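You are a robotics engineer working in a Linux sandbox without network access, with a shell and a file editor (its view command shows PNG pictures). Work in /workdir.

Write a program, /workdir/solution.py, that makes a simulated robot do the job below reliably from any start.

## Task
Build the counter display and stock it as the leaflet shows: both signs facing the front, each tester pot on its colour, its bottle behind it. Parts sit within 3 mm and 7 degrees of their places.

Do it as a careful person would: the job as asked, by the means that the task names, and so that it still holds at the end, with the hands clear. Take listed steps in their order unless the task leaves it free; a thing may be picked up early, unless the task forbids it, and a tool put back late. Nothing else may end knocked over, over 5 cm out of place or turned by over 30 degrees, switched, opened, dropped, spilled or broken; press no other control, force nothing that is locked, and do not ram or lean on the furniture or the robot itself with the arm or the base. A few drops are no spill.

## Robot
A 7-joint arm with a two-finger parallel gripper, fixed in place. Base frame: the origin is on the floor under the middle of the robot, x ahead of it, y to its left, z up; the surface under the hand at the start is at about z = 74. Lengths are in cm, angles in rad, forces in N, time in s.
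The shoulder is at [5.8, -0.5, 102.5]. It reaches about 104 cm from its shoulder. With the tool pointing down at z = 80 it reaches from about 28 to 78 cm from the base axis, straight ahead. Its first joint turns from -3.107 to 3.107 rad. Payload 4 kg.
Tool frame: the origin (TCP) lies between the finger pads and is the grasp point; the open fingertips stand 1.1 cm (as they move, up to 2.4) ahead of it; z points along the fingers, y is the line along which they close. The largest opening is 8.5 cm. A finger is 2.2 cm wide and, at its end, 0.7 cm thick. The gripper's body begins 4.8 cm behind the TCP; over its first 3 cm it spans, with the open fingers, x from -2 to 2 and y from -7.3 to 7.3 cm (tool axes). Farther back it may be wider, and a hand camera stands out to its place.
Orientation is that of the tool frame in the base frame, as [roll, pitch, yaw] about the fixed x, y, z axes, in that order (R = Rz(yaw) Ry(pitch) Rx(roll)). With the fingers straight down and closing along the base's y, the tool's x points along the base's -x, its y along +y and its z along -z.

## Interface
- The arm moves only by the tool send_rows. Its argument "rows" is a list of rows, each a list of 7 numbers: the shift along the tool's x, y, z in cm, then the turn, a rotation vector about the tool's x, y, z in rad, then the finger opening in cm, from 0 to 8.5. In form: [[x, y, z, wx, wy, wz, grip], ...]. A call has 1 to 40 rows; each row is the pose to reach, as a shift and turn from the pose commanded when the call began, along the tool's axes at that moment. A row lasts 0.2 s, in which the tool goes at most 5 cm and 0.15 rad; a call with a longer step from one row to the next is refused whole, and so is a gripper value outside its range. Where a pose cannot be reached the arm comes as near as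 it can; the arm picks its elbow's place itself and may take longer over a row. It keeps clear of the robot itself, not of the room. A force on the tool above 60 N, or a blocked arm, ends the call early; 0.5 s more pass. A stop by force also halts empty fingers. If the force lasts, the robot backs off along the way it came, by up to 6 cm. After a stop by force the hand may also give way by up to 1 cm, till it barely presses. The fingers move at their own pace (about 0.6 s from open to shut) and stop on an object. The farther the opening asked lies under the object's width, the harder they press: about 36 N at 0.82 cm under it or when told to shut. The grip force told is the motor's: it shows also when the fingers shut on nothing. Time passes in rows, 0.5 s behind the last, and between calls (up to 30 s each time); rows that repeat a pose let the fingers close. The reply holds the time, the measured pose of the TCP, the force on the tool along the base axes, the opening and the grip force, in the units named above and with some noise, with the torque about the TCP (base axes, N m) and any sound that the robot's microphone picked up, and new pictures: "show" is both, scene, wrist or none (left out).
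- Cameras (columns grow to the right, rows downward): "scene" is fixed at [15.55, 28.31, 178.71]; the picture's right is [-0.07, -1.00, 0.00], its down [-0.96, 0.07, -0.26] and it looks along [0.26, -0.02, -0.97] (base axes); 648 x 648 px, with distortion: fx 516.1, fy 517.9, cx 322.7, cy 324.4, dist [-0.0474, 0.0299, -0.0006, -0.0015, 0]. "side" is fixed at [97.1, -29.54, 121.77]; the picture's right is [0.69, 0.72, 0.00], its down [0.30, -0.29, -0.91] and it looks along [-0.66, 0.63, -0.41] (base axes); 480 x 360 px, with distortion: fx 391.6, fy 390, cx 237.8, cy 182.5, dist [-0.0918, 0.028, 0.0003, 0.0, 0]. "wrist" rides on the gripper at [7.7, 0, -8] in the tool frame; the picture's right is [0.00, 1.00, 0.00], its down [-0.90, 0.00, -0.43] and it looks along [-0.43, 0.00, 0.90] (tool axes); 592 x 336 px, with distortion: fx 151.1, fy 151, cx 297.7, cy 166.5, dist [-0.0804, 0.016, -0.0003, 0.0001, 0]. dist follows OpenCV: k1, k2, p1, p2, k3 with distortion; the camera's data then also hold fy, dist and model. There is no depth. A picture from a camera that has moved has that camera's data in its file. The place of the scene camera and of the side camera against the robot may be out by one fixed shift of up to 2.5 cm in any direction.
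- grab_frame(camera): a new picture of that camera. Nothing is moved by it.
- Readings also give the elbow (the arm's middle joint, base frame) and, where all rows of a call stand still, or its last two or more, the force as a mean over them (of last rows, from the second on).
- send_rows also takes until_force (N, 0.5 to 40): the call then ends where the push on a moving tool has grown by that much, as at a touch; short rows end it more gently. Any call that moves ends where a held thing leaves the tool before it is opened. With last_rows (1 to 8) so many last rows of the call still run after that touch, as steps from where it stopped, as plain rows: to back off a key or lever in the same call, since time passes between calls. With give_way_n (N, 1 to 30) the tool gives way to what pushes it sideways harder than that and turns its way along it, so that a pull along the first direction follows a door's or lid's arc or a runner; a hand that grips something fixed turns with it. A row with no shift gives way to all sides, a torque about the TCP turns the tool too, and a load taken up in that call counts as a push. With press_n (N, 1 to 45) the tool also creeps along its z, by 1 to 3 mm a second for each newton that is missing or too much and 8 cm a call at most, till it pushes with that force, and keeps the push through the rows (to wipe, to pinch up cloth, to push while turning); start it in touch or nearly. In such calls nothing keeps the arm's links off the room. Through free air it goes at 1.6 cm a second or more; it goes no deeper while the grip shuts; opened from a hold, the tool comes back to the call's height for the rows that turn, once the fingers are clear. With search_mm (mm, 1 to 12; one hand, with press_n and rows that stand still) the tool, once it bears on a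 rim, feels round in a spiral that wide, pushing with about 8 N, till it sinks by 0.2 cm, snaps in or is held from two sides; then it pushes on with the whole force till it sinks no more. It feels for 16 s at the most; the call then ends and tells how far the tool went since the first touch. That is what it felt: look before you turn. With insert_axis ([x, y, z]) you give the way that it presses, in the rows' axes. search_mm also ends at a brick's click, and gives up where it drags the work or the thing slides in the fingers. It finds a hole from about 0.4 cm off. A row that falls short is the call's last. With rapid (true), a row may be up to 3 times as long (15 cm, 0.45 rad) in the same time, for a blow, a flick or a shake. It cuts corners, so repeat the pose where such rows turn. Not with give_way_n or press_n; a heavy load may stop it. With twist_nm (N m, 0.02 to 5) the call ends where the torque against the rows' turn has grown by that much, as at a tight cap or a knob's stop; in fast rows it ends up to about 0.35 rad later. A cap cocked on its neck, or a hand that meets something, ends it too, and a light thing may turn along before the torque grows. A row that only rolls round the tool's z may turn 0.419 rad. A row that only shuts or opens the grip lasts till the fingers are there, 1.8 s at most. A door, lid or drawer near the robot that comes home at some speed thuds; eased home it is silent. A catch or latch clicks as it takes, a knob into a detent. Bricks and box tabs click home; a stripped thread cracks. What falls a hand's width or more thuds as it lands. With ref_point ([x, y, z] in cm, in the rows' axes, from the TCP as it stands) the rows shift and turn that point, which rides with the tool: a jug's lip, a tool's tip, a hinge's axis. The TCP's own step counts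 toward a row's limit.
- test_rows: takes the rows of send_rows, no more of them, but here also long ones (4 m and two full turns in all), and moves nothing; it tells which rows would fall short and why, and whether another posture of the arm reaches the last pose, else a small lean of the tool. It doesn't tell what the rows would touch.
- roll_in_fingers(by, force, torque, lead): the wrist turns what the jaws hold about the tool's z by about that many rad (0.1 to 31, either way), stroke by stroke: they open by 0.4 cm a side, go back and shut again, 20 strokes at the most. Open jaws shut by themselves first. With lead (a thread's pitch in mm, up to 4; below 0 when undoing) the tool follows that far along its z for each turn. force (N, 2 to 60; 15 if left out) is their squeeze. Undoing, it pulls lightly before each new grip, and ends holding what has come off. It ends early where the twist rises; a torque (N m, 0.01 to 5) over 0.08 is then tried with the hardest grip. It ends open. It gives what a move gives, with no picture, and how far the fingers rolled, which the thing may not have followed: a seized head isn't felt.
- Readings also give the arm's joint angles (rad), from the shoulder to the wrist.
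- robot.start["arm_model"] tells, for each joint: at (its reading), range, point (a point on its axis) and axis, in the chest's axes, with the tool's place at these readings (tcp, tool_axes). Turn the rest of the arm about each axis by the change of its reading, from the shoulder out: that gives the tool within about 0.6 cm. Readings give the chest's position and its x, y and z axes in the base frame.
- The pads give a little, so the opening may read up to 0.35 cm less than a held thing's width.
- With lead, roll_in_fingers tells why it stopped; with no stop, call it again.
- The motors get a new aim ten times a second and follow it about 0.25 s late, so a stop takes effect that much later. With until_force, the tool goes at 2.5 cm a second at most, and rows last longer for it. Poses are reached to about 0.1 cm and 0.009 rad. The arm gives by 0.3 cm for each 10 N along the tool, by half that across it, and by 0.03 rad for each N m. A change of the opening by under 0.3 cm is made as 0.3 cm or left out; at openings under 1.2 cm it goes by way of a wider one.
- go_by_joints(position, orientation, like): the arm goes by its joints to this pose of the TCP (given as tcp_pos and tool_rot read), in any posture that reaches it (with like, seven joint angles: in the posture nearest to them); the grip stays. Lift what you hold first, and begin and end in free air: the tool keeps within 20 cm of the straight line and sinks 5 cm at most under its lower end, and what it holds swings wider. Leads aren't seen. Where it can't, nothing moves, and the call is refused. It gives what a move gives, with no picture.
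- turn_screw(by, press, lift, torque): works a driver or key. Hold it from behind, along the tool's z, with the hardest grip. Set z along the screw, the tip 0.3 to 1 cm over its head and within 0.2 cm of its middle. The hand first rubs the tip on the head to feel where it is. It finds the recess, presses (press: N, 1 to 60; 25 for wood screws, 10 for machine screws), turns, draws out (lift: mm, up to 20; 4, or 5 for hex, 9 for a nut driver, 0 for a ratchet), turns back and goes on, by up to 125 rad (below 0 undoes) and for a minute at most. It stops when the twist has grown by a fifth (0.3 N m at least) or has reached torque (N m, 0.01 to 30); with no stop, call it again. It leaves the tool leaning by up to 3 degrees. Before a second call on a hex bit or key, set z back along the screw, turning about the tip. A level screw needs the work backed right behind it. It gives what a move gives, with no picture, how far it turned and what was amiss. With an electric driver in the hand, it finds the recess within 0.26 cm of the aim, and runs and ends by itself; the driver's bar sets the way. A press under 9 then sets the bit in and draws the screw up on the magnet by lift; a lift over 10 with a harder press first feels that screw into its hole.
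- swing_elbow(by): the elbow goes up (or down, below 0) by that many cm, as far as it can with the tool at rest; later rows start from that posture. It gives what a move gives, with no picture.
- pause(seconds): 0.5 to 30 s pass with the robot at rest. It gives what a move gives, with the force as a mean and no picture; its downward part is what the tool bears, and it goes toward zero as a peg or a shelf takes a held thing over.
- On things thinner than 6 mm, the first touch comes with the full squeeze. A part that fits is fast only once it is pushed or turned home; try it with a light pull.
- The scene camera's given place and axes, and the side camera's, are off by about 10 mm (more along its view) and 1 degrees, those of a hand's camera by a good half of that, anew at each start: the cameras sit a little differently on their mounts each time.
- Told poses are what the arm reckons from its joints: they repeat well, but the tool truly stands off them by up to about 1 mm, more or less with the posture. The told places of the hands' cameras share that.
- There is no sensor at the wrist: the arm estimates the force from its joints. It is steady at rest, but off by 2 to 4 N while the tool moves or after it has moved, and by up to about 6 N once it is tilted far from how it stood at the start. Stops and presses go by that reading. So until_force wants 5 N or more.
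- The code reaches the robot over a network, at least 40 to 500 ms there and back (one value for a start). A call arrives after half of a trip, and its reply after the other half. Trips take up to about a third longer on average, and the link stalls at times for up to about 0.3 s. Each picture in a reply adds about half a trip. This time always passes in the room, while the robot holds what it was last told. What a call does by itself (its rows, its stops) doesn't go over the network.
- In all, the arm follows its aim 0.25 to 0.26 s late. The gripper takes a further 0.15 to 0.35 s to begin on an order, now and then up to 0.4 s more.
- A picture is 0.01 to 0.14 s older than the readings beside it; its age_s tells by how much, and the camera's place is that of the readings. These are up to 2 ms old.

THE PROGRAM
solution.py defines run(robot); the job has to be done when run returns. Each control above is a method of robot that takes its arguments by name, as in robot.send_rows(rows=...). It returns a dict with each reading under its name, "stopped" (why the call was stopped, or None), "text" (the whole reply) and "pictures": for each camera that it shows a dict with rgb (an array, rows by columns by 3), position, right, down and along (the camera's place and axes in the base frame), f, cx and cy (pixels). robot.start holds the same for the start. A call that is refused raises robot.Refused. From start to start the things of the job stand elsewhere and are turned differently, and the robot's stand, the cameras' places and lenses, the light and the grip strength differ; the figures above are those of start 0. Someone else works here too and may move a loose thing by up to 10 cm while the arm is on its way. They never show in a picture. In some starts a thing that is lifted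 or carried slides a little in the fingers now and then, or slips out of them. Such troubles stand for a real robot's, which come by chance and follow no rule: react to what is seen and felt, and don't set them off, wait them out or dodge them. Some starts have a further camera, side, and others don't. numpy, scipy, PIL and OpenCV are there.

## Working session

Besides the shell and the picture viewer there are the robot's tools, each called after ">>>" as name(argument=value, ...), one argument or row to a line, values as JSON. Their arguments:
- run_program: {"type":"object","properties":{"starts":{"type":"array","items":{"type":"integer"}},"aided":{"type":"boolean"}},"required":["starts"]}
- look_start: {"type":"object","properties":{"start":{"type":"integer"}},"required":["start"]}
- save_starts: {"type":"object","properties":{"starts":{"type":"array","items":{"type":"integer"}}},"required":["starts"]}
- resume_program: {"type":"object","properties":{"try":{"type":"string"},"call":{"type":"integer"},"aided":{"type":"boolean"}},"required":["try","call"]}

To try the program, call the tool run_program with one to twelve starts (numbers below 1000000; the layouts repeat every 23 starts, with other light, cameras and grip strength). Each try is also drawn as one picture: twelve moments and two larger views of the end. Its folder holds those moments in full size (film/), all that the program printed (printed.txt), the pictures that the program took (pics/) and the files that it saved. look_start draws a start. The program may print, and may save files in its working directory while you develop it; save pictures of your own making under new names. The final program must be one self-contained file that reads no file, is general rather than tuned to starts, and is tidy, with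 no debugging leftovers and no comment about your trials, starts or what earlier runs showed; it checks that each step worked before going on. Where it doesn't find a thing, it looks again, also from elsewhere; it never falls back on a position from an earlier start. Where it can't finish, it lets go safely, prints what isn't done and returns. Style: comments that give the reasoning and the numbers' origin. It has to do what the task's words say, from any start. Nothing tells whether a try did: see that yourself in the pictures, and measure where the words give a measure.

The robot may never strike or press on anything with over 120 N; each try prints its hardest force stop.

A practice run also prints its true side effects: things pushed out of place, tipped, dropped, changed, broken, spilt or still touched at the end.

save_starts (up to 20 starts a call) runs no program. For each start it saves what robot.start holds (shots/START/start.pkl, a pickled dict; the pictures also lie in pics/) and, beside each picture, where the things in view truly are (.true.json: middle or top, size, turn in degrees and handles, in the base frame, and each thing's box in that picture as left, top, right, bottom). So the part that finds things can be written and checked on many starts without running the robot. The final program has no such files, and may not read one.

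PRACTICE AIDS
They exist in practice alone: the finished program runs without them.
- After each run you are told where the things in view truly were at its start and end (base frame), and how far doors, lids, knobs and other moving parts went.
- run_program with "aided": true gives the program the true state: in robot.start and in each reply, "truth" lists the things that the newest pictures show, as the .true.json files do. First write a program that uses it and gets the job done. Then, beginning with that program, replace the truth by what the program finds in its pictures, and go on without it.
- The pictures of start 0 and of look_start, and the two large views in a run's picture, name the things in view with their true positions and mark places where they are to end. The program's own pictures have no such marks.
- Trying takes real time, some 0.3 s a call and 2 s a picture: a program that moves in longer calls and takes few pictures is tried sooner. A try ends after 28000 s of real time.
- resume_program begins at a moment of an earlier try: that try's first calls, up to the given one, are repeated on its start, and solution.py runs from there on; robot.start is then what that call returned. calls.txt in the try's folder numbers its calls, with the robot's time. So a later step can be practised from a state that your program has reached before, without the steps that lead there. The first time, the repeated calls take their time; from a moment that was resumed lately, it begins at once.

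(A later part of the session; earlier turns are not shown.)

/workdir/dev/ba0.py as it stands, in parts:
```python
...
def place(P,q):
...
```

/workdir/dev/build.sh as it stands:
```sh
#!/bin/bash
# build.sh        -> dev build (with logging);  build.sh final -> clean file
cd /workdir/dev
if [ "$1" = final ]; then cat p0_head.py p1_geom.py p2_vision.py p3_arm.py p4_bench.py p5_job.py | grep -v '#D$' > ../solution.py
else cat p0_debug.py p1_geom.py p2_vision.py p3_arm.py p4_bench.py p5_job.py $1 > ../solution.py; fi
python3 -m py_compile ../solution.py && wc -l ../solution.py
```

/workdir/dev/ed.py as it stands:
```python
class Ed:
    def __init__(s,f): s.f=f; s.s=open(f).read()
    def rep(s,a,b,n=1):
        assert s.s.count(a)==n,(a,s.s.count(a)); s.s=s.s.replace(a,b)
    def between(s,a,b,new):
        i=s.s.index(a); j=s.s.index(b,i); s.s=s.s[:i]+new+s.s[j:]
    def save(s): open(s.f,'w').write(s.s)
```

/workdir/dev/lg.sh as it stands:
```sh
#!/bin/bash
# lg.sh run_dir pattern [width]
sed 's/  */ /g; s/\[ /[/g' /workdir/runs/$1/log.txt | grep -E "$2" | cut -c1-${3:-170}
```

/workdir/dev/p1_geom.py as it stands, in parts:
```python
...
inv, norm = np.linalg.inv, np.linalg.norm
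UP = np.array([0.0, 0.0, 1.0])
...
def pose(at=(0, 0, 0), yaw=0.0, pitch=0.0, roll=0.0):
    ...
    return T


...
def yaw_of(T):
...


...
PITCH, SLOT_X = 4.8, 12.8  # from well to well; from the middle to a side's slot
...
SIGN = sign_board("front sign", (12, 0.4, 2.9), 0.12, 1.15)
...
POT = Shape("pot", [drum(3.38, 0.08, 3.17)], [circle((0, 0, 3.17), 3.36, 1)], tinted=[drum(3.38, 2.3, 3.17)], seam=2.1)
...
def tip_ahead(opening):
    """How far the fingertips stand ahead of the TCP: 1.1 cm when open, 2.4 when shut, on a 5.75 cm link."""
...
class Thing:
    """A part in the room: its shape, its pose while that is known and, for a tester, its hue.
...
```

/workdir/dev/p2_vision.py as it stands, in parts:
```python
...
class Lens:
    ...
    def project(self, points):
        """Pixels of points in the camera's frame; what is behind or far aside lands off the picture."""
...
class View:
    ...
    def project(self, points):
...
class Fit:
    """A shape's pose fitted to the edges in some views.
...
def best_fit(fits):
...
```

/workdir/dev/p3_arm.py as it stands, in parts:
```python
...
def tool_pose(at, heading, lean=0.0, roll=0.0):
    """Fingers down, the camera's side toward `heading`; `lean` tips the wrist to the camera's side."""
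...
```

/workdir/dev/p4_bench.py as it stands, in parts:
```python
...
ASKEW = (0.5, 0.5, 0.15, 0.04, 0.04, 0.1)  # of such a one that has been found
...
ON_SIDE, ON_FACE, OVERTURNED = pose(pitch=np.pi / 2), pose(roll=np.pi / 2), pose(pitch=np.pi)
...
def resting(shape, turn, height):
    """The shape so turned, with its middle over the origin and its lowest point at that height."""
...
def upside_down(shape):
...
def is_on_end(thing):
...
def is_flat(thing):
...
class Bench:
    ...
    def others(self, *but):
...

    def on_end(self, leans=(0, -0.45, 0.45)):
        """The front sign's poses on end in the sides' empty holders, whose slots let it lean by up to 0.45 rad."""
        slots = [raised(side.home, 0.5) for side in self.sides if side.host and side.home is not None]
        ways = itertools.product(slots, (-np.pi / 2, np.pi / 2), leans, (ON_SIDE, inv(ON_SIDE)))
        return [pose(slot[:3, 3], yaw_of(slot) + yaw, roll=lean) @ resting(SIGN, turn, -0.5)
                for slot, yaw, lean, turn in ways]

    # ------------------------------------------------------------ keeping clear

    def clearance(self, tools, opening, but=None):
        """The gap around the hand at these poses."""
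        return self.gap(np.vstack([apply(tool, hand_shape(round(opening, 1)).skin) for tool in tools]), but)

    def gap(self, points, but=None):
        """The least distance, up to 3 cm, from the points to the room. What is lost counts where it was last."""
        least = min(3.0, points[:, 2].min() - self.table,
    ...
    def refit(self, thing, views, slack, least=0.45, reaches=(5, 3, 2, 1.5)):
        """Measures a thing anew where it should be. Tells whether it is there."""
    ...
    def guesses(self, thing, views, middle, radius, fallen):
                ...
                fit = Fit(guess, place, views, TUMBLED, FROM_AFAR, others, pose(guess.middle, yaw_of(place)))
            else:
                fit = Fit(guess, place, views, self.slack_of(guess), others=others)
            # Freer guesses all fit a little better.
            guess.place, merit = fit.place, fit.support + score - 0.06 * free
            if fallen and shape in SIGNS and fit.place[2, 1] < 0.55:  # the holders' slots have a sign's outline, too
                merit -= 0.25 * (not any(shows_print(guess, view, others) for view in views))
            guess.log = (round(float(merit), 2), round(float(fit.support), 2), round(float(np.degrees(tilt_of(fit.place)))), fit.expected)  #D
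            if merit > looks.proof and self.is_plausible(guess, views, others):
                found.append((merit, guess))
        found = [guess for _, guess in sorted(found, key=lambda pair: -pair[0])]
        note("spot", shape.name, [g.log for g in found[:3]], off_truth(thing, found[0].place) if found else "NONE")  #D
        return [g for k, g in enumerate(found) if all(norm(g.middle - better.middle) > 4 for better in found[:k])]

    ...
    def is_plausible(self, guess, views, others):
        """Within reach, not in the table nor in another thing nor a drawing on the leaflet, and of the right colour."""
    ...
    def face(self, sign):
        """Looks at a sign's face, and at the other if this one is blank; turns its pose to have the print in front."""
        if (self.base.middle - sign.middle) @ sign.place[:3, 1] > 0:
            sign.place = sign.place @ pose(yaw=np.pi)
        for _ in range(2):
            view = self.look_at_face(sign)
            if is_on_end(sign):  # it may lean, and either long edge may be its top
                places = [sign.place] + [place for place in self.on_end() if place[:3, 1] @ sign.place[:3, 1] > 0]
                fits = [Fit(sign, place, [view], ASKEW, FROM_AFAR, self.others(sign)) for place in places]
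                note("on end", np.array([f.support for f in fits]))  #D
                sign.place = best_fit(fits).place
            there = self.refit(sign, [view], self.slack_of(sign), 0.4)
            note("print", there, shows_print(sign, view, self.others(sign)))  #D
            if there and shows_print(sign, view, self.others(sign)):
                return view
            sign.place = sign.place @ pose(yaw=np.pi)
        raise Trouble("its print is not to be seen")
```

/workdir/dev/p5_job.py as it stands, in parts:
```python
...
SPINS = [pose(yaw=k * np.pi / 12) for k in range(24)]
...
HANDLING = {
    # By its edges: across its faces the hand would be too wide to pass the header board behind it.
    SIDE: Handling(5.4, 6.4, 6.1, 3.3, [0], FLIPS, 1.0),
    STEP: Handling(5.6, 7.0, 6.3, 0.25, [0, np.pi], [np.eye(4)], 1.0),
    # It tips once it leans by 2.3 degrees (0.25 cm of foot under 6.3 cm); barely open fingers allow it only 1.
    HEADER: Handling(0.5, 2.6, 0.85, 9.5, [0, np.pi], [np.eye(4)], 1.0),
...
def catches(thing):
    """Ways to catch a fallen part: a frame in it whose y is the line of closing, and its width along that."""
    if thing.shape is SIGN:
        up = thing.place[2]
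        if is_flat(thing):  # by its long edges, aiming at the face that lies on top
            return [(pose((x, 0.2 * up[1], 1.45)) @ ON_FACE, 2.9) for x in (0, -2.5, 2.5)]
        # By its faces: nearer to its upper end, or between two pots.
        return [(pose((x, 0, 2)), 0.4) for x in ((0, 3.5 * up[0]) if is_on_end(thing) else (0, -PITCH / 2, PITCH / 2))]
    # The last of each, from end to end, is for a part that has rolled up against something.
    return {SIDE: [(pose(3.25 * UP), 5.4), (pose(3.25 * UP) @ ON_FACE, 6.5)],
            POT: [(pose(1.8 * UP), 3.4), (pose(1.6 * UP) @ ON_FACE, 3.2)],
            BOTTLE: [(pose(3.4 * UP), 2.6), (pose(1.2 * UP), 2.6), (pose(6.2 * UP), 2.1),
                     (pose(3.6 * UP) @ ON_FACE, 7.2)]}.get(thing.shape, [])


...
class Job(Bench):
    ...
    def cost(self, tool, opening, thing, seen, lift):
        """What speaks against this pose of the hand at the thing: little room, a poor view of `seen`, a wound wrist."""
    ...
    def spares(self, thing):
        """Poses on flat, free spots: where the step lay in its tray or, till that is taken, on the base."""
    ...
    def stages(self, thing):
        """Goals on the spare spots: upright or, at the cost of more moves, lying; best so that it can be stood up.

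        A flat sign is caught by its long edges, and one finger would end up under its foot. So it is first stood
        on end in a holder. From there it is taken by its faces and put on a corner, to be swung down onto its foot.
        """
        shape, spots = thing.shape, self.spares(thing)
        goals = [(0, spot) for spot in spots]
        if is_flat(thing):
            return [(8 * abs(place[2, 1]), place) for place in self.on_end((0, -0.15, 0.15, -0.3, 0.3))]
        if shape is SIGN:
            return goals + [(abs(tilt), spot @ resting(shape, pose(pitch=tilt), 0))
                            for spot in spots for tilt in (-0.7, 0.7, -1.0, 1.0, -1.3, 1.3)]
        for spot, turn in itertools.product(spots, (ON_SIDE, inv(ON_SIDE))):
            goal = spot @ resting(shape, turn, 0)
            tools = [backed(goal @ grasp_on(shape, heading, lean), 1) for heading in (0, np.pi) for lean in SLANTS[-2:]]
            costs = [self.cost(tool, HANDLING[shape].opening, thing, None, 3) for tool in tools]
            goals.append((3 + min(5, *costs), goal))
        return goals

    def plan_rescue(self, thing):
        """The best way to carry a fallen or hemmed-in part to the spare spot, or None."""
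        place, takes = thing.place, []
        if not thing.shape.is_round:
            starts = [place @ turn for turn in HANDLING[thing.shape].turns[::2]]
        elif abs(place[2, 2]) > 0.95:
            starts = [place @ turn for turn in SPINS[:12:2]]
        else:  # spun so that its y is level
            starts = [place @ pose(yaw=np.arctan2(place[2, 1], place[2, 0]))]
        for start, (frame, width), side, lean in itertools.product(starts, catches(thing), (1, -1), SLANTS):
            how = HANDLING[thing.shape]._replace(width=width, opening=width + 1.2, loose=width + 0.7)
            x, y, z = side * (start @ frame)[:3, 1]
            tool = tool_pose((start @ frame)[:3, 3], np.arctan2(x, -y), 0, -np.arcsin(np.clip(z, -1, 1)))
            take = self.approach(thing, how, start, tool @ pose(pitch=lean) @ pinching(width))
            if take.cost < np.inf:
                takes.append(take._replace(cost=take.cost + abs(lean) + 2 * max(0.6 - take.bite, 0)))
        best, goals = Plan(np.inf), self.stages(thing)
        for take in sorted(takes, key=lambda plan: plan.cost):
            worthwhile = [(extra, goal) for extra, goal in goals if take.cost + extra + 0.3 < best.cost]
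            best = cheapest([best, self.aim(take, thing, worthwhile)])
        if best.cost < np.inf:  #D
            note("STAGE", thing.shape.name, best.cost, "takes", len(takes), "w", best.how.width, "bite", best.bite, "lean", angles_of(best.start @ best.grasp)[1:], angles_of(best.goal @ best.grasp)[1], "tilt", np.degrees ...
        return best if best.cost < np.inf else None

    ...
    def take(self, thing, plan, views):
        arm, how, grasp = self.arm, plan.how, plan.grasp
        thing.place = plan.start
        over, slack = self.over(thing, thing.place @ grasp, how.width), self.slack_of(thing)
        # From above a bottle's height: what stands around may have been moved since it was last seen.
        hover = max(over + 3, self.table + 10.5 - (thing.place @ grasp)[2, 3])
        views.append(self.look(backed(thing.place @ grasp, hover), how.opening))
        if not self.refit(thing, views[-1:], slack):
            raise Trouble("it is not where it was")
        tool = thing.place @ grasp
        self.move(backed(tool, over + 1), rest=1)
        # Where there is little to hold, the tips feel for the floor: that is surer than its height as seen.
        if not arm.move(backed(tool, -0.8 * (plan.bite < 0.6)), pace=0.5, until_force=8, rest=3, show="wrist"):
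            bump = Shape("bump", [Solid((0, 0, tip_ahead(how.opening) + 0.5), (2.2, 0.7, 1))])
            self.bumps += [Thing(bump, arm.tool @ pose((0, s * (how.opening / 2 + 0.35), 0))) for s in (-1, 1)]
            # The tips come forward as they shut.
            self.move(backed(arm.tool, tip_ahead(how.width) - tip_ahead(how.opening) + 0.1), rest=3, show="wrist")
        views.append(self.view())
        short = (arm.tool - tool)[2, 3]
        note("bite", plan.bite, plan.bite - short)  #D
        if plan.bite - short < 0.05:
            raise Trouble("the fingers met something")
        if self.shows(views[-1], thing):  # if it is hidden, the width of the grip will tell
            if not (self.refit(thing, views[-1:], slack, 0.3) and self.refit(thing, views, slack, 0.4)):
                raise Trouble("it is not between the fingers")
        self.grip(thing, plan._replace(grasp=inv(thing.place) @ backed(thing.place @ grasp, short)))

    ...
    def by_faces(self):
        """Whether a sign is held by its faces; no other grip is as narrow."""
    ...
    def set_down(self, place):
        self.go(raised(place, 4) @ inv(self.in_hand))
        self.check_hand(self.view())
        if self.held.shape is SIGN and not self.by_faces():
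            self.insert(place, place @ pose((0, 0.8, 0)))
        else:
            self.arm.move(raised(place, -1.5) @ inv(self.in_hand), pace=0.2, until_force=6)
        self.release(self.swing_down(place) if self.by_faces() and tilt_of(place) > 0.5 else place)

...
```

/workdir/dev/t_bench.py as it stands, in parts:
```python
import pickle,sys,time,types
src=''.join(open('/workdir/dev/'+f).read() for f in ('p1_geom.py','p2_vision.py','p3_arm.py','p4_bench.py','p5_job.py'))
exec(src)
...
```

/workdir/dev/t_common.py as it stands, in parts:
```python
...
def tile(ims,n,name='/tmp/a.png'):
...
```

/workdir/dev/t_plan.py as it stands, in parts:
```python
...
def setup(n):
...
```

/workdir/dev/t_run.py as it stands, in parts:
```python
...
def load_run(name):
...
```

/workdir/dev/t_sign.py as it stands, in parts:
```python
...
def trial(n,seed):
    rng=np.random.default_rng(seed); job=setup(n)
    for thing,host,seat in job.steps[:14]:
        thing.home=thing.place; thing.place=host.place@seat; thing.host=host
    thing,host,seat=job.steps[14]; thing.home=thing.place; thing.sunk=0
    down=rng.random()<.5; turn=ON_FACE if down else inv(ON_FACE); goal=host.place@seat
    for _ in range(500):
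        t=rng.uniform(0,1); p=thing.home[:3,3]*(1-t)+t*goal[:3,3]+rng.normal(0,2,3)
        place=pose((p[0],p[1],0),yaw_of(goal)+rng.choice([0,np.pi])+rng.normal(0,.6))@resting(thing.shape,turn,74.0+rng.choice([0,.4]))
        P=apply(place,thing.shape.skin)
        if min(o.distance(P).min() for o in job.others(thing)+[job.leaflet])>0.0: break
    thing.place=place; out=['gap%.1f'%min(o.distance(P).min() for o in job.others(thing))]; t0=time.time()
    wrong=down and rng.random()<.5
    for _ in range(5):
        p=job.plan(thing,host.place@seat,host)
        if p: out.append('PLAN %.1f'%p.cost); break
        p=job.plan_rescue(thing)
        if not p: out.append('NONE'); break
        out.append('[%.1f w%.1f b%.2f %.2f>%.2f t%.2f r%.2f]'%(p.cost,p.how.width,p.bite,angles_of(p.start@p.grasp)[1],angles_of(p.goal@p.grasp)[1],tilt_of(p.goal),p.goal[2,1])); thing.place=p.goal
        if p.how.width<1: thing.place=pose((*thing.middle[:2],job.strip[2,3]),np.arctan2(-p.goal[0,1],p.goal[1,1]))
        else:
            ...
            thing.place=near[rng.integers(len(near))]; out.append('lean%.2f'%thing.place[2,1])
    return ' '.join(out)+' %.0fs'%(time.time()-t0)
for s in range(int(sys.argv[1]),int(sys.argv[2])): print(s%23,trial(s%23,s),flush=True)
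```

```bash
cd /workdir/dev; python3 - <<'EOF'
from ed import Ed
e=Ed('p4_bench.py')
e.rep('''            if merit > looks.proof and self.is_plausible(guess, views, others):
''','''            if shape is POT and fit.place[2, 2] < -0.7 and fit.support > 0.7:
                guess.hue = None  # its lid shows as too thin a band to read; nothing else fits that well
            if merit > looks.proof and self.is_plausible(guess, views, others):
''')
e.save()
EOF
cat > /tmp/t6.py <<'EOF'
from t_run import *
V,D=load_run('025_start5'); ims=[]
for i in (79,80,81,82):
    v=V[i]; t=[t for t in v.truth if 'sign' in t['name']]
    c=np.array([38.0,56.9,74.6]); ims.append(cv2.resize(cv2.getRectSubPix(v.rgb[...,::-1].astype(np.uint8),(140,120),tuple(map(float,v.project(c)))),None,fx=5,fy=5,interpolation=cv2.INTER_CUBIC))
print(t); tile(ims,2)
EOF
export OMP_NUM_THREADS=1; python3 - < /tmp/t6.py; ./lg.sh 025_start5 '.' 200 | sed -n '/===== front/,$p' | grep -vE '^ (go|view)' | sed -n '8,50p' | cut -c1-175 | sed 's/ q \[.*\]//'
```

```text
[{'name': 'front sign', 'centre': [38.0, 56.9, 74.6], 'size': [12.0, 0.4, 2.9], 'yaw': 59.0, 'tilt': 90, 'foot_top_z': [74.4, 74.8]}]
fit front sign sup 0.921 78 d [-0.029 -0.009 0.001 0.012 -0. 0.002] truth-off [0. -0.09 -0.01] tilt 0
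 [456s] rows 4 [31.25 62.01 80.92] F [0.8 0.7 0.8] M [-0.09 0.05 0.06] w 2.2 ff 0.1 
 [458s] rows 9 until_force=8 [31.31 62. 78.36] F [1.4 0.8 0.5] M [-0.05 0.24 -0.01] w 2.2 ff 0.0 
bite 0.799 0.762
fit front sign sup 0.874 77 d [-0.09 0.075 0.006 0.026 -0. 0.001] truth-off [-0.09 -0.13 -0.01] tilt 0
fit front sign sup 0.9 238 d [0.129 -0.05 0.027 -0.017 0. -0.001] truth-off [0.02 -0.05 0.02] tilt 0
 [461s] rows 6 [31.31 62. 78.37] F [2.6 2.4 0.5] M [-0.31 0.37 0. ] w 0.4 ff 39.9 
closed 0.4 39.9
 [463s] rows 6 [31.25 62.09 80.85] F [1.5 2. -3.1] M [-0.21 0.16 0. ] w 0.4 ff 39.6 
FORCED DROP front sign 3 22 [41.98 52.84 84.19]
 [467s] rows 5 [42.05 52.82 84.21] F [-0.1 0. 1.5] M [0.02 0. 0.13] w 0.0 ff 35.7 
TROUBLE front sign forced drop [42.05 52.82 84.21] truth-off [4.28 -4.08 8.16] tilt 90
 [470s] rows 10 [42.01 52.86 92.18] F [1.4 2.3 -3.1] M [-0.32 0.15 0.09] w 0.0 ff 35.3 
 [474s] rows 18 [41.84 52.95 88.2 ] F [0.4 2. -0.6] M [-0.33 0.02 0.05] w 0.0 ff 35.8 
 [479s] rows 21 [42.33 53.07 88.1 ] F [0.3 -0.4 -1.1] M [0.04 0.05 -0.05] w 0.0 ff 35.6 
 [483s] rows 13 [36.73 51.36 86.84] F [1.8 0.6 1.1] M [-0.09 0.36 0.09] w 0.0 ff 34.7 
 [487s] rows 17 [42.16 52.53 88.2 ] F [-0.4 1.4 -0.5] M [-0.13 -0.16 0.15] w 0.0 ff 35.6 
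stock 1 []
spot front sign [(1.47, 0.93, 83, 342), (1.01, 0.79, 115, 219)] truth-off [0.1 0.01 0.08] tilt 90
STAGE front sign 3.181 takes 9 w 2.9 bite 0.521 lean [-0.417 -0.129] 1.003 tilt 83.256 90.0
 [502s] rows 24 [36.59 56.9 84.46] F [1.7 2.1 -0.5] M [-0.25 0.2 0.06] w 4.11 ff 0.1 
fit front sign sup 0.972 81 d [0.084 0. 0.021 0.003 -0. -0.015] truth-off [0.16 0.07 0.08] tilt 90
 [504s] rows 5 [37.26 56.67 78.88] F [0. 1.6 1.2] M [-0.22 0.02 0. ] w 4.11 ff 0.1 
 [506s] rows 9 until_force=8 [37.37 56.71 77.12] F [2.2 0.5 0.8] M [-0.16 0.28 0.19] w 4.11 ff 0.2 stopped in row 6: TOUCH 
 [508s] rows 6 [37.38 56.65 77.32] F [2.1 0.1 0.6] M [-0.12 0.3 0.26] w 4.11 ff 0.1 
bite 0.521 0.161
fit front sign sup 0.862 78 d [0.022 -0.118 0.017 0.026 0.005 -0.021] truth-off [0.21 0.08 -0.08] tilt 90
fit front sign sup 0.93 185 d [0.045 -0.024 -0.015 0.018 -0.006 -0.02 ] truth-off [0.22 0.11 -0.13] tilt 90
 [511s] rows 6 [37.38 56.65 77.32] F [2.1 0. 0.6] M [-0.11 0.3 0.25] w 1.91 ff 0.0 
closed 1.91 0.0
TROUBLE front sign the fingers missed it [37.38 56.65 77.32] truth-off [-0.51 0.37 1.4 ] tilt 90
 [513s] rows 10 [37.39 56.66 85.39] F [1.7 1.3 -1.2] M [-0.14 0.1 0.14] w 1.91 ff 0.0 
 [519s] rows 23 [36.87 57.47 88.14] F [1.1 2.9 -1. ] M [-0.35 0.21 0.28] w 0.0 ff 30.7 
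 [523s] rows 17 [31.61 55.61 86.8 ] F [1.7 0.5 0.5] M [-0.14 0.21 0.08] w 0.0 ff 30.6 
 [526s] rows 13 [36.91 57.97 88.19] F [0.1 0.4 -0.5] M [-0.04 0.06 -0.02] w 0.0 ff 31.5 
 [531s] rows 21 [36.43 57.83 88.16] F [0.8 1.4 -0.1] M [-0.22 0.1 0.16] w 0.0 ff 31.2 
stock 0 []
spot front sign [(1.38, 0.91, 98, 316)] truth-off [0.05 0. 0.1 ] tilt 90
STAGE front sign 3.394 takes 3 w 2.9 bite 0.519 lean [-0.416 0.145] 1.008 tilt 97.57 90.0
 [547s] rows 24 [38.05 53.32 84.43] F [2.1 2.6 1.4] M [-0.46 0.19 0.12] w 4.07 ff 0.2 
fit front sign sup 0.979 82 d [0.022 -0.029 0.03 -0. -0.007 -0.006] truth-off [0.08 0. 0.07] tilt 90
 [549s] rows 5 [37.42 53.66 78.96] F [2.1 1.3 1.1] M [-0.2 0.33 0.24] w 4.07 ff 0.1 
 [551s] rows 9 until_force=8 [37.13 53.82 77.17] F [2.7 0.4 2.1] M [-0.15 0.29 0.26] w 4.07 ff 0.0 stopped in row 6: TOUCH 
```

View /tmp/a.png

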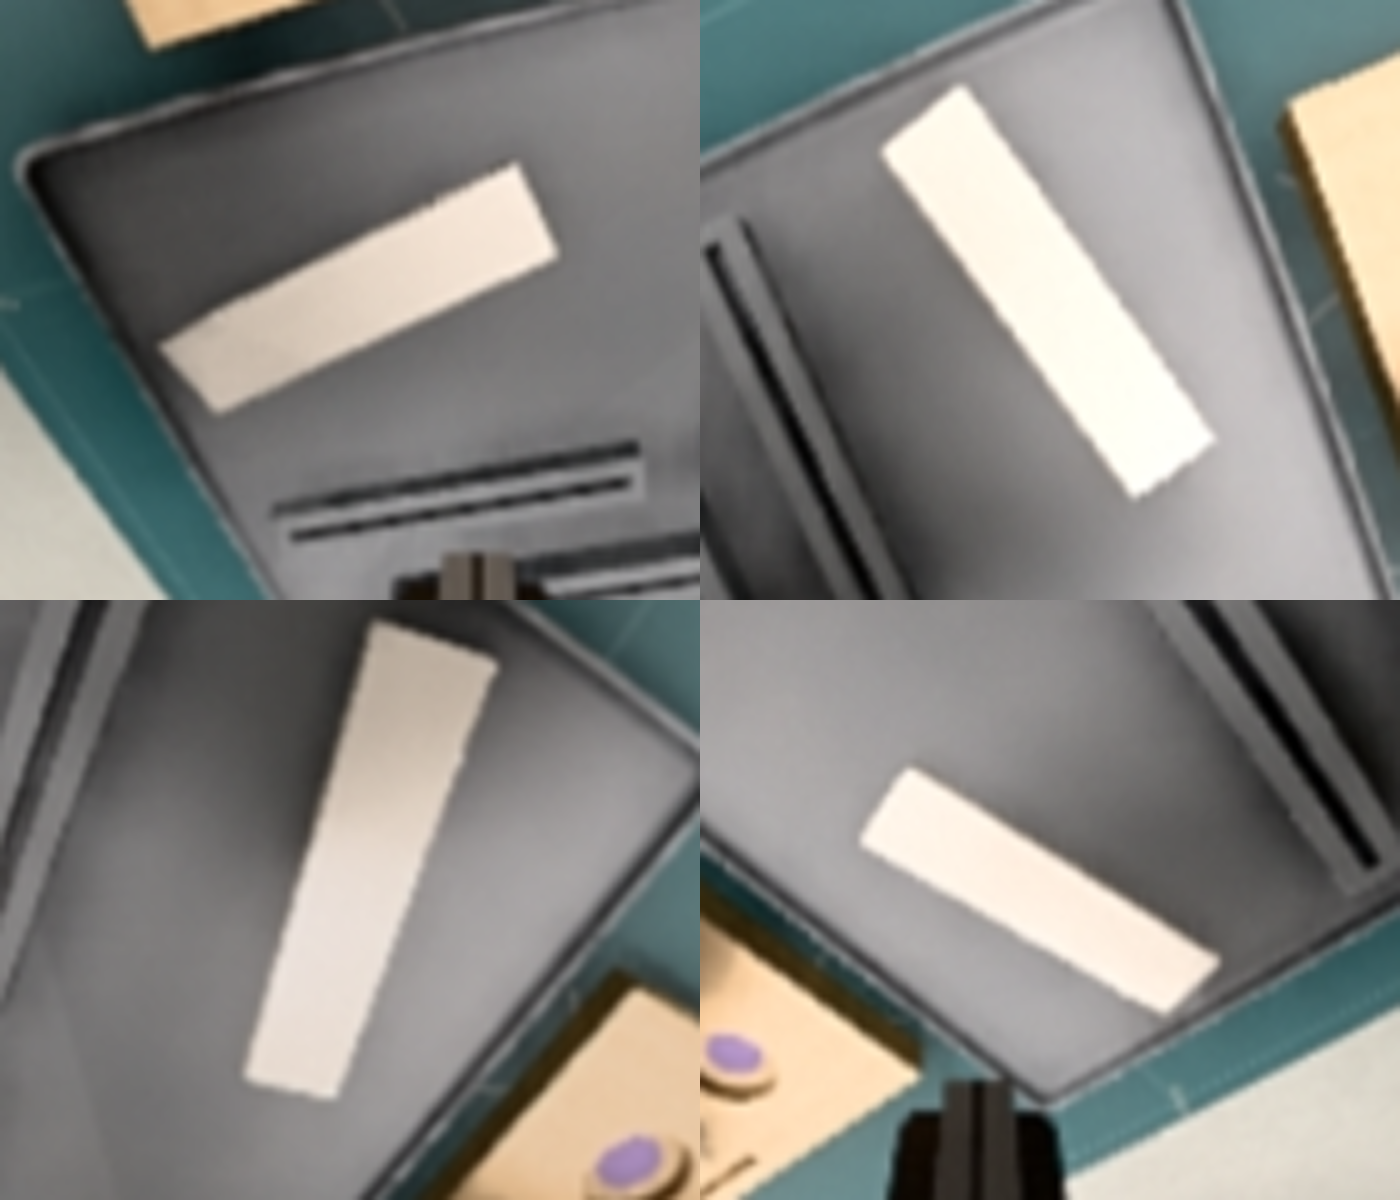

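```bash
cd /workdir/dev; ./lg.sh 025_start5 '.' 250 | grep -vE '^ (go|view)' | grep -m1 -A4 DRAG | sed 's/ q \[[^]]*\]//' | cut -c1-200; echo; ./lg.sh 025_start4 '.' 250 | sed -n '/===== front/,$p' | grep -vE '^ (go)' | sed 's/ q \[[^]]*\]//; s/ M \[[^]]*\]//; s/front sign//' | awk '/STAGE/{n++} n==2||n==3' | grep -vE 'ff 3[0-9].[0-9] $' | cut -c1-150 | head -70
```

```text
DRAG [-1.75 -3.031 0. ] 0.669
 [594s] rows 22 [38.06 56.9 80.49] F [2. 1. 0.7] M [-0.06 0.28 0.03] w 0.0 ff 34.8 
 [598s] rows 18 until_force=6 [38.09 56.84 77.19] F [1.1 1.5 3.4] M [-0.29 0.15 0.09] w 0.0 ff 35.8 stopped in row 14: TOUCH 
 [602s] rows 18 press_n=6 [36.45 54.03 77.18] F [4.7 5.6 5.9] M [-0.34 0.48 0.05] w 0.0 ff 34.4 
 [604s] rows 8 [36.32 53.86 80.84] F [0.5 1. -0.7] M [-0.22 -0.03 -0.04] w 0.0 ff 35.0 

STAGE  4.718 takes 22 w 2.9 bite 0.7 lean [-0.409 -0.244] 0.827 tilt 77.212 90.0
 [481s] rows 25 [25.05 54.72 84.33] F [0.3 1.3 0.6] w 4.07 ff 0.0 
 view 64
fit  sup 0.992 80 d [-0.016 0.002 -0.048 0.005 -0.001 0.002] truth-off [-0.02 0.02 0.02] tilt 80
 [483s] rows 5 [25.91 54.11 79.52] F [1.2 0.4 1.6] w 4.07 ff 0.0 
 [485s] rows 8 until_force=8 [26.24 53.84 77.35] F [-0.2 0.8 5.1] w 4.12 ff 0.0 
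 view 65
bite 0.7 0.464
fit  sup 0.857 78 d [0.06 -0.056 0.058 0.017 0.001 -0.011] truth-off [0.07 0.02 -0.04] tilt 80
fit  sup 0.892 184 d [-0.047 0.039 -0.053 0.013 0. 0.016] truth-off [-0. 0.02 -0.03] tilt 80
 [488s] rows 6 [26.17 53.91 77.33] F [-1. -0.1 4.5] w 2.92 ff 18.1 
closed 2.92 18.1
 [490s] rows 6 [25.81 54.16 79.64] F [1.4 1.2 -0.7] w 2.92 ff 17.9 
 [495s] rows 25 [11.02 56.11 88.06] F [-3.5 -1.2 4.2] w 2.88 ff 17.6 
 view 66
HAND  0.63 0.89 56 foot [-0.096 0.069 -0.021] r -0.03 truth-off [0.15 -0.04 0.11] tilt 89 w 2.88
 [503s] rows 37 until_force=6 [10.9 56.2 84.17] F [-3.3 -1.6 2.8] w 2.88 ff 18.3 stopped in row 32: TOUCH 
DOWN 0.116
 [505s] rows 5 [11.02 56.07 84.27] F [-3.6 -1. 2.4] w 2.88 ff 18.2 
 [507s] rows 5 [11.01 56.07 84.27] F [-3.1 -1.3 2.5] w 3.59 ff 0.0 
 [509s] rows 10 [10.9 56.09 90.43] F [-2.7 -0.7 2.7] w 3.59 ff 0.1 
 view 67
 [511s] rows 7 [10.86 55.66 90.14] F [-2.3 -1.2 1.8] w 0.0 ff 15.5 
 view 68
on end [0.306 0.268 0.187 0.201 0.256 0.392 0.425 0.24 0.28 0.269 0.214 0.441 0.448]
fit  sup 0.456 79 d [-0.017 0.033 -0.117 0.02 0.012 -0.002] truth-off [1.12 -12.38 4.37] tilt 90
print True False
 [518s] rows 24 [7.71 50.57 89.36] F [-0.6 -0.1 -0.3] w 0.0 ff 15.8 
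 [520s] rows 7 [7.28 49.98 89.09] F [0.2 -0.5 -1. ] w 0.0 ff 15.1 
 view 69
on end [0.209 0.195 0.169 0.278 0.236 0.411 0.415 0.21 0.182 0.22 0.197 0.701 0.702]
fit  sup 0.708 79 d [0.012 0.02 -0.131 0.012 -0.023 -0. ] truth-off [-2.51 -9.07 4.11] tilt 90
print True False
TROUBLE  its print is not to be seen [7.28 49.98 89.09] truth-off [1.34 -12.04 12.16] tilt 90
 [523s] rows 10 [7.23 49.97 97.15] F [0.9 0.7 -0.7] w 0.0 ff 15.2 
 [528s] rows 17 [1.8 51.08 89.58] F [0.5 0.8 0.1] w 0.0 ff 15.3 
 view 70
 [533s] rows 21 [2.92 53.14 90.44] F [-0.4 0.1 0.3] w 0.0 ff 16.0 
 view 71
 [538s] rows 14 [0.08 46.74 87.54] F [-0.1 1. 2.2] w 0.0 ff 15.5 
 view 72
 [542s] rows 17 [3.37 50.68 88.71] F [0.1 -0.4 1.6] w 0.0 ff 15.6 
 view 73
stock 0 []
spot  [(1.18, 0.86, 98, 293), (1.17, 0.91, 98, 295)] truth-off [0.06 -0.12 0.25] tilt 90
 [555s] rows 11 [6.94 60.64 88.77] F [0.3 -0.1 1.4] w 0.0 ff 15.3 
 view 74
 [559s] rows 17 [3.25 56.97 90.46] F [1.1 0.9 1.3] w 0.0 ff 15.8 
 view 75
 [563s] rows 14 [6.89 62.09 88.72] F [-1.4 -0.9 0. ] w 0.0 ff 15.7 
 view 76
 [568s] rows 21 [5.75 61.44 88.78] F [0.2 0.7 0.8] w 0.0 ff 16.3 
 view 77
stock 0 []
spot  [(1.26, 0.91, 95, 379), (1.18, 0.9, 94, 379)] truth-off [-0.05 0.03 0.1 ] tilt 90
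STAGE  1.07 takes 18 w 2.9 bite 1.175 lean [-0.419 0.089] 0.89 tilt 94.638 90.0
 [584s] rows 21 [9.06 59.82 84.36] F [-2.1 -0.7 1.6] w 4.07 ff 0.1 
 view 78
fit  sup 0.947 79 d [-0.057 0.072 0.019 -0.011 -0.003 0.004] truth-off [-0. 0.03 0.2 ] tilt 90
 [586s] rows 4 [8.85 59.65 81.51] F [-1.8 -0.7 2. ] w 4.07 ff 0.0 
 [588s] rows 10 until_force=8 [8.85 59.6 78.48] F [-1.1 0. 6.8] w 4.16 ff 0.7 
 view 79
bite 1.175 0.847
fit  sup 0.895 76 d [0.017 -0.137 0.013 0.003 -0.001 0.012] truth-off [0.01 0.01 0.06] tilt 90
fit  sup 0.913 158 d [-0.007 -0.018 -0.005 -0.017 0.001 0.004] truth-off [0.01 0.01 0.07] tilt 90
 [591s] rows 6 [9.08 59.75 78.56] F [1.2 0. 6.9] w 2.96 ff 17.6 
closed 2.96 17.6
 [593s] rows 6 [8.92 59.68 80.71] F [-1.2 -1. 3.1] w 2.96 ff 18.0 
 [601s] rows 35 [12.63 54.95 88.65] F [-2.8 -2.3 3.4] w 2.92 ff 17.4 
 [603s] rows 6 [12.51 54.39 88.12] F [-2.8 -1.8 3. ] w 2.92 ff 17.2 
```

```bash
cd /workdir/dev; python3 - <<'EOF'
from ed import Ed
e=Ed('p4_bench.py')
e.between('''    def on_end(self''','''    # ------------------------------------------------------------ keeping clear''','''    def on_end(self):
        """The front sign's poses on end in the sides' empty holders."""
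        slots = [side.home for side in self.sides if side.host and side.home is not None]
        return [pose(slot[:3, 3], yaw_of(slot) + yaw) @ resting(SIGN, turn, 0)
                for slot in slots for yaw in (-np.pi / 2, np.pi / 2) for turn in (ON_SIDE, inv(ON_SIDE))]

''')
e.between('''            if is_on_end(sign):''','''            there = self.refit(sign''','''            if is_on_end(sign):  # a blank back did not tell which long edge is its top
                sign.place = best_fit(Fit(sign, sign.place @ turn, [view], ASKEW, others=self.others(sign))
                                      for turn in (np.eye(4), upside_down(SIGN))).place
''')
e.save()
e=Ed('p5_job.py')
e.rep('''        up = thing.place[2]
        if is_flat(thing):  # by its long edges, aiming at the face that lies on top
            return [(pose((x, 0.2 * up[1], 1.45)) @ ON_FACE, 2.9) for x in (0, -2.5, 2.5)]
        # By its faces: nearer to its upper end, or between two pots.
        return [(pose((x, 0, 2)), 0.4) for x in ((0, 3.5 * up[0]) if is_on_end(thing) else (0, -PITCH / 2, PITCH / 2))]
''','''        if is_flat(thing):  # by its long edges, aiming at the face that lies on top
            return [(pose((x, 0.2 * thing.place[2, 1], 1.45)) @ ON_FACE, 2.9) for x in (0, -2.5, 2.5)]
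        # By its faces; in its groove the open fingers have room only between two pots.
        return [(pose((x, 0, 2)), 0.4) for x in ((0,) if is_on_end(thing) else (0, -PITCH / 2, PITCH / 2))]
''')
e.between('''        shape, spots = thing.shape, self.spares(thing)
''','''    def plan_rescue''','''        shape, spots = thing.shape, self.spares(thing)
        goals = [(0, place) for place in (self.on_end() if is_flat(thing) else spots)]
        if shape is SIGN and not is_flat(thing):
            return goals + [(abs(tilt), spot @ resting(shape, pose(pitch=tilt), 0))
                            for spot in spots for tilt in (-0.7, 0.7, -1.0, 1.0, -1.3, 1.3)]
        lying = ON_FACE if shape is SIGN else ON_SIDE
        for spot, turn in itertools.product(spots, (lying, inv(lying))):
            # The next grasp has to lean far toward the end that is to go up.
            leans = (-0.55, 0.55) if shape is SIGN else (0.77 * turn[0, 2],)
            tools = [spot @ tool_pose(3 * UP, 0, lean) @ spin for lean in leans for spin in SPINS[::12]]
            costs = [self.cost(tool, HANDLING[shape].opening, thing, None, 3) for tool in tools]
            goals.append((3 + min(5, *costs), spot @ resting(shape, turn, 0)))
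        return goals

''')
e.rep('''        if not thing.shape.is_round:
            starts =''','''        if is_flat(thing) and abs(place[2, 2]) < 0.2:  # its bloom widens it, which the fit takes for a slight roll
            starts = [place @ pose(1.45 * UP, roll=np.arctan(place[2, 2] / place[2, 1])) @ pose(-1.45 * UP)]
        elif not thing.shape.is_round:
            starts =''')
e.rep('''        if self.held.shape is SIGN and not self.by_faces():
''','''        if is_on_end(Thing(self.held.shape, place)) and not self.by_faces():
''')
e.rep('tip_ahead(how.opening) + 0.1), rest=3','tip_ahead(how.opening) + 0.06), rest=3')
e.save()
e=Ed('t_sign.py')
e.between('''        else:
            near=''','''    return ' '.join(out)''','''        elif is_on_end(thing) and wrong: thing.place=thing.place@upside_down(SIGN); wrong=False
''')
e.save()
EOF
./build.sh x_sign.py;  export OMP_NUM_THREADS=1; (python3 t_sign.py 0 23 > /tmp/s1.txt 2>&1 & python3 t_sign.py 23 46 > /tmp/s2.txt 2>&1; wait); cat /tmp/s1.txt /tmp/s2.txt | sed 's/ r-\?0.00//g; s/ b[0-9.]*//g; s/ t1.57//g' | grep -vE '^[0-9]+ gap[0-9.]+ \[[^]]*\] \[[^]]*\] PLAN' | cut -c1-170
```

```text
1887 ../solution.py
3 gap6.5 [5.0 w2.9 -0.00>0.00 r1.00] [1.7 w2.9 0.55>-1.02] [1.3 w0.4 -0.30>0.57 t0.70] PLAN 1.9 2s
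6 gap15.1 [5.0 w2.9 -0.00>0.00 r-1.00] [1.7 w2.9 -0.55>1.02] [1.4 w0.4 -0.00>-0.87 t0.70] PLAN 2.0 2s
7 gap1.7 [4.7 w2.9 -0.00>0.00 r-1.00] [1.9 w2.9 0.55>-1.02] [1.5 w0.4 0.00>0.87 t0.70] PLAN 2.0 2s
9 gap17.3 [4.7 w2.9 -0.00>0.00 r-1.00] [1.7 w2.9 0.55>-1.02] [1.4 w0.4 -0.00>-0.87 t0.70] PLAN 1.8 2s
10 gap13.0 [5.0 w2.9 -0.00>-0.00 r-1.00] [4.7 w2.9 -0.00>0.00 r-1.00] [2.0 w2.9 0.80>-0.77] [1.5 w0.4 -0.00>-0.87 t0.70] PLAN 2.0 3s
11 gap3.6 [4.7 w2.9 -0.00>0.00 r1.00] [1.7 w2.9 0.55>-1.02] [1.2 w0.4 -0.00>0.87 t0.70] PLAN 1.8 2s
12 gap14.6 [4.7 w2.9 -0.00>0.00 r1.00] [1.7 w2.9 0.55>-1.02] [1.7 w0.4 0.00>-0.87 t0.70] PLAN 1.8 2s
13 gap25.9 [5.0 w2.9 0.30>0.30 r-1.00] [1.7 w2.9 -0.55>1.02] [1.2 w0.4 -0.00>0.87 t0.70] PLAN 2.0 2s
16 gap7.9 [5.0 w2.9 0.00>0.00 r-1.00] [2.1 w2.9 0.55>-1.02] [1.7 w0.4 -0.00>-0.57 t1.00] PLAN 1.8 2s
18 gap2.6 [4.8 w2.9 0.00>0.00 r1.00] [2.2 w2.9 0.55>-1.02] [1.1 w0.4 -0.00>0.87 t0.70] PLAN 1.9 2s
19 gap0.1 NONE 0s
21 gap12.2 [4.7 w2.9 -0.00>-0.00 r-1.00] [1.7 w2.9 0.55>-1.02] [1.4 w0.4 -0.00>0.57 t1.00] PLAN 2.0 2s
22 gap18.5 [4.7 w2.9 -0.00>0.00 r1.00] [1.7 w2.9 0.55>-1.02] [1.4 w0.4 -0.00>0.87 t0.70] PLAN 1.9 2s
4 gap6.8 [5.0 w2.9 -0.00>-0.00 r-1.00] [2.0 w2.9 -0.80>0.77] [1.1 w0.4 -0.00>0.87 t0.70] PLAN 2.0 2s
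6 gap9.2 [5.0 w2.9 -0.00>-0.00 r1.00] [1.7 w2.9 -0.55>1.02] [1.4 w0.4 -0.00>-0.87 t0.70] PLAN 2.0 2s
9 gap13.8 [5.0 w2.9 0.00>0.00 r1.00] [4.7 w2.9 -0.00>-0.00 r1.00] [4.7 w2.9 -0.00>-0.00 r1.00] [4.7 w2.9 -0.00>-0.00 r1.00] [4.7 w2.9 -0.00>-0.00 r1.00] 4s
10 gap0.2 NONE 0s
11 gap12.3 [4.7 w2.9 -0.00>-0.00 r1.00] [1.7 w2.9 0.55>-1.02] [1.2 w0.4 -0.00>0.87 t0.70] PLAN 1.8 2s
15 gap15.6 [5.0 w2.9 -0.00>0.00 r1.00] [1.7 w2.9 0.55>-1.02] [1.2 w0.4 0.00>0.87 t0.70] PLAN 2.0 2s
16 gap0.5 NONE 1s
18 gap11.0 [5.0 w2.9 -0.00>0.00 r-1.00] [2.2 w2.9 -0.55>1.02] [1.1 w0.4 -0.00>0.87 t0.70] PLAN 1.9 2s
19 gap5.0 [4.8 w2.9 -0.00>0.00 r-1.00] [3.6 w2.9 0.55>-1.02] [1.6 w0.4 -0.00>-0.57 t1.00] PLAN 1.8 2s
20 gap19.2 [5.0 w2.9 0.00>-0.00 r-1.00] [2.0 w2.9 0.80>-0.77] [1.1 w0.4 -0.00>0.87 t0.70] PLAN 1.9 2s
22 gap4.7 [4.7 w2.9 -0.00>-0.00 r-1.00] [1.7 w2.9 0.55>-1.02] [1.4 w0.4 -0.00>0.87 t0.70] PLAN 1.9 2s
```

```bash
cd /workdir/dev; cat > /tmp/t7.py <<'EOF'
from t_plan import *
for n in (9,10):
    job=setup(n)
    for thing,host,seat in job.steps[:14]:
        thing.home=thing.place; thing.place=host.place@seat; thing.host=host
    thing=job.sign; thing.sunk=0; thing.place=job.strip@resting(SIGN,ON_FACE,0)
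    for extra,goal in job.stages(thing)[8::2]:
        thing.place=goal; p=job.plan_rescue(thing); rel=inv(job.strip)@goal
        print(n,round(extra,1),rel[0,3].round(),np.degrees(yaw_of(rel)).round(),'->',round(p.cost,1),is_on_end(Thing(SIGN,p.goal)),end=' | ')
    print()
EOF
export OMP_NUM_THREADS=1; python3 - < /tmp/t7.py
```

```text
9 3.3 0.0 -0.0 -> 4.7 False | 9 8 -1.0 30.0 -> 4.7 False | 9 3.3 -1.0 150.0 -> 1.7 True | 9 3.3 0.0 180.0 -> 4.7 False | 9 8 1.0 -150.0 -> 4.7 False | 9 3.3 1.0 -30.0 -> 1.7 True | 9 3.3 -8.0 -0.0 -> 1.7 True | 9 3.3 -9.0 30.0 -> 1.7 True | 9 3.3 -9.0 150.0 -> 1.7 True | 9 3.3 -8.0 180.0 -> 1.7 True | 9 3.3 -7.0 -150.0 -> 1.7 True | 9 3.3 -7.0 -30.0 -> 1.7 True | 9 3.3 8.0 -0.0 -> 4.7 False | 9 8 7.0 30.0 -> 4.7 False | 9 3.3 7.0 150.0 -> 1.7 True | 9 3.3 8.0 180.0 -> 4.7 False | 9 8 9.0 -150.0 -> 4.7 False | 9 3.3 9.0 -30.0 -> 1.7 True | 
10 8 0.0 -0.0 -> 4.7 False | 10 8 -1.0 30.0 -> 4.7 False | 10 3.3 -1.0 150.0 -> 4.7 False | 10 8 0.0 180.0 -> 4.7 False | 10 8 1.0 -150.0 -> 4.7 False | 10 3.3 1.0 -30.0 -> 4.7 False | 10 3.3 -8.0 -0.0 -> 4.7 False | 10 3.3 -9.0 30.0 -> 4.7 False | 10 3.3 -9.0 150.0 -> 2.0 True | 10 3.3 -8.0 180.0 -> 4.7 False | 10 3.3 -7.0 -150.0 -> 4.7 False | 10 3.3 -7.0 -30.0 -> 2.0 True | 10 8 8.0 -0.0 -> 4.7 False | 10 8 7.0 30.0 -> 4.7 False | 10 3.3 7.0 150.0 -> 4.7 False | 10 8 8.0 180.0 -> 4.7 False | 10 8 9.0 -150.0 -> 4.7 False | 10 3.3 9.0 -30.0 -> 4.7 False | 
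```

```bash
cd /workdir/dev; python3 - <<'EOF'
from ed import Ed
e=Ed('p5_job.py')
e.between('''        lying = ON_FACE if shape''','''    def plan_rescue''','''        opening = HANDLING[shape].opening
        for spot in spots:
            # The next grasp has to lean far toward the end that is to go up: along the spot's x.
            extra = 3 + sum(min(2.5, *(self.cost(spot @ tool_pose(3 * UP, 0, lean) @ spin, opening, thing, None, 3)
                                       for spin in SPINS[::12])) for lean in (0.6, 0.8))
            turns = (ON_FACE, inv(ON_FACE)) if shape is SIGN else (ON_SIDE, ON_SIDE @ pose(yaw=np.pi))
            goals += [(extra, spot @ resting(shape, turn, 0)) for turn in turns]
        return goals

''')
e.save()
EOF
./build.sh x_sign.py;  export OMP_NUM_THREADS=1; (python3 t_sign.py 0 46 > /tmp/s1.txt 2>&1 & python3 t_resc.py 0 46 > /tmp/s2.txt 2>&1; wait); cat /tmp/s1.txt | sed 's/ r-\?0.00//g; s/ b[0-9.]*//g; s/ t1.57//g' | grep -vE '^[0-9]+ gap[0-9.]+ (\[[^]]*\] ){2,3}PLAN' | cut -c1-170; echo; grep -c PLAN /tmp/s2.txt; awk '{n=gsub(/resc/,"resc"); c[n]++} END{for(k in c) print k" hops:",c[k]}' /tmp/s2.txt; grep -v PLAN /tmp/s2.txt | cut -c1-220
```

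```text
1887 ../solution.py
19 gap0.1 NONE 0s
10 gap0.2 NONE 0s
16 gap0.5 NONE 0s

45
0 hops: 1
1 hops: 14
2 hops: 30
3 hops: 1
5 pot tilt180 gap0.5 NONE (1s) at [67.8 19.7 75.6] leaf 24.9 base 10.6
```

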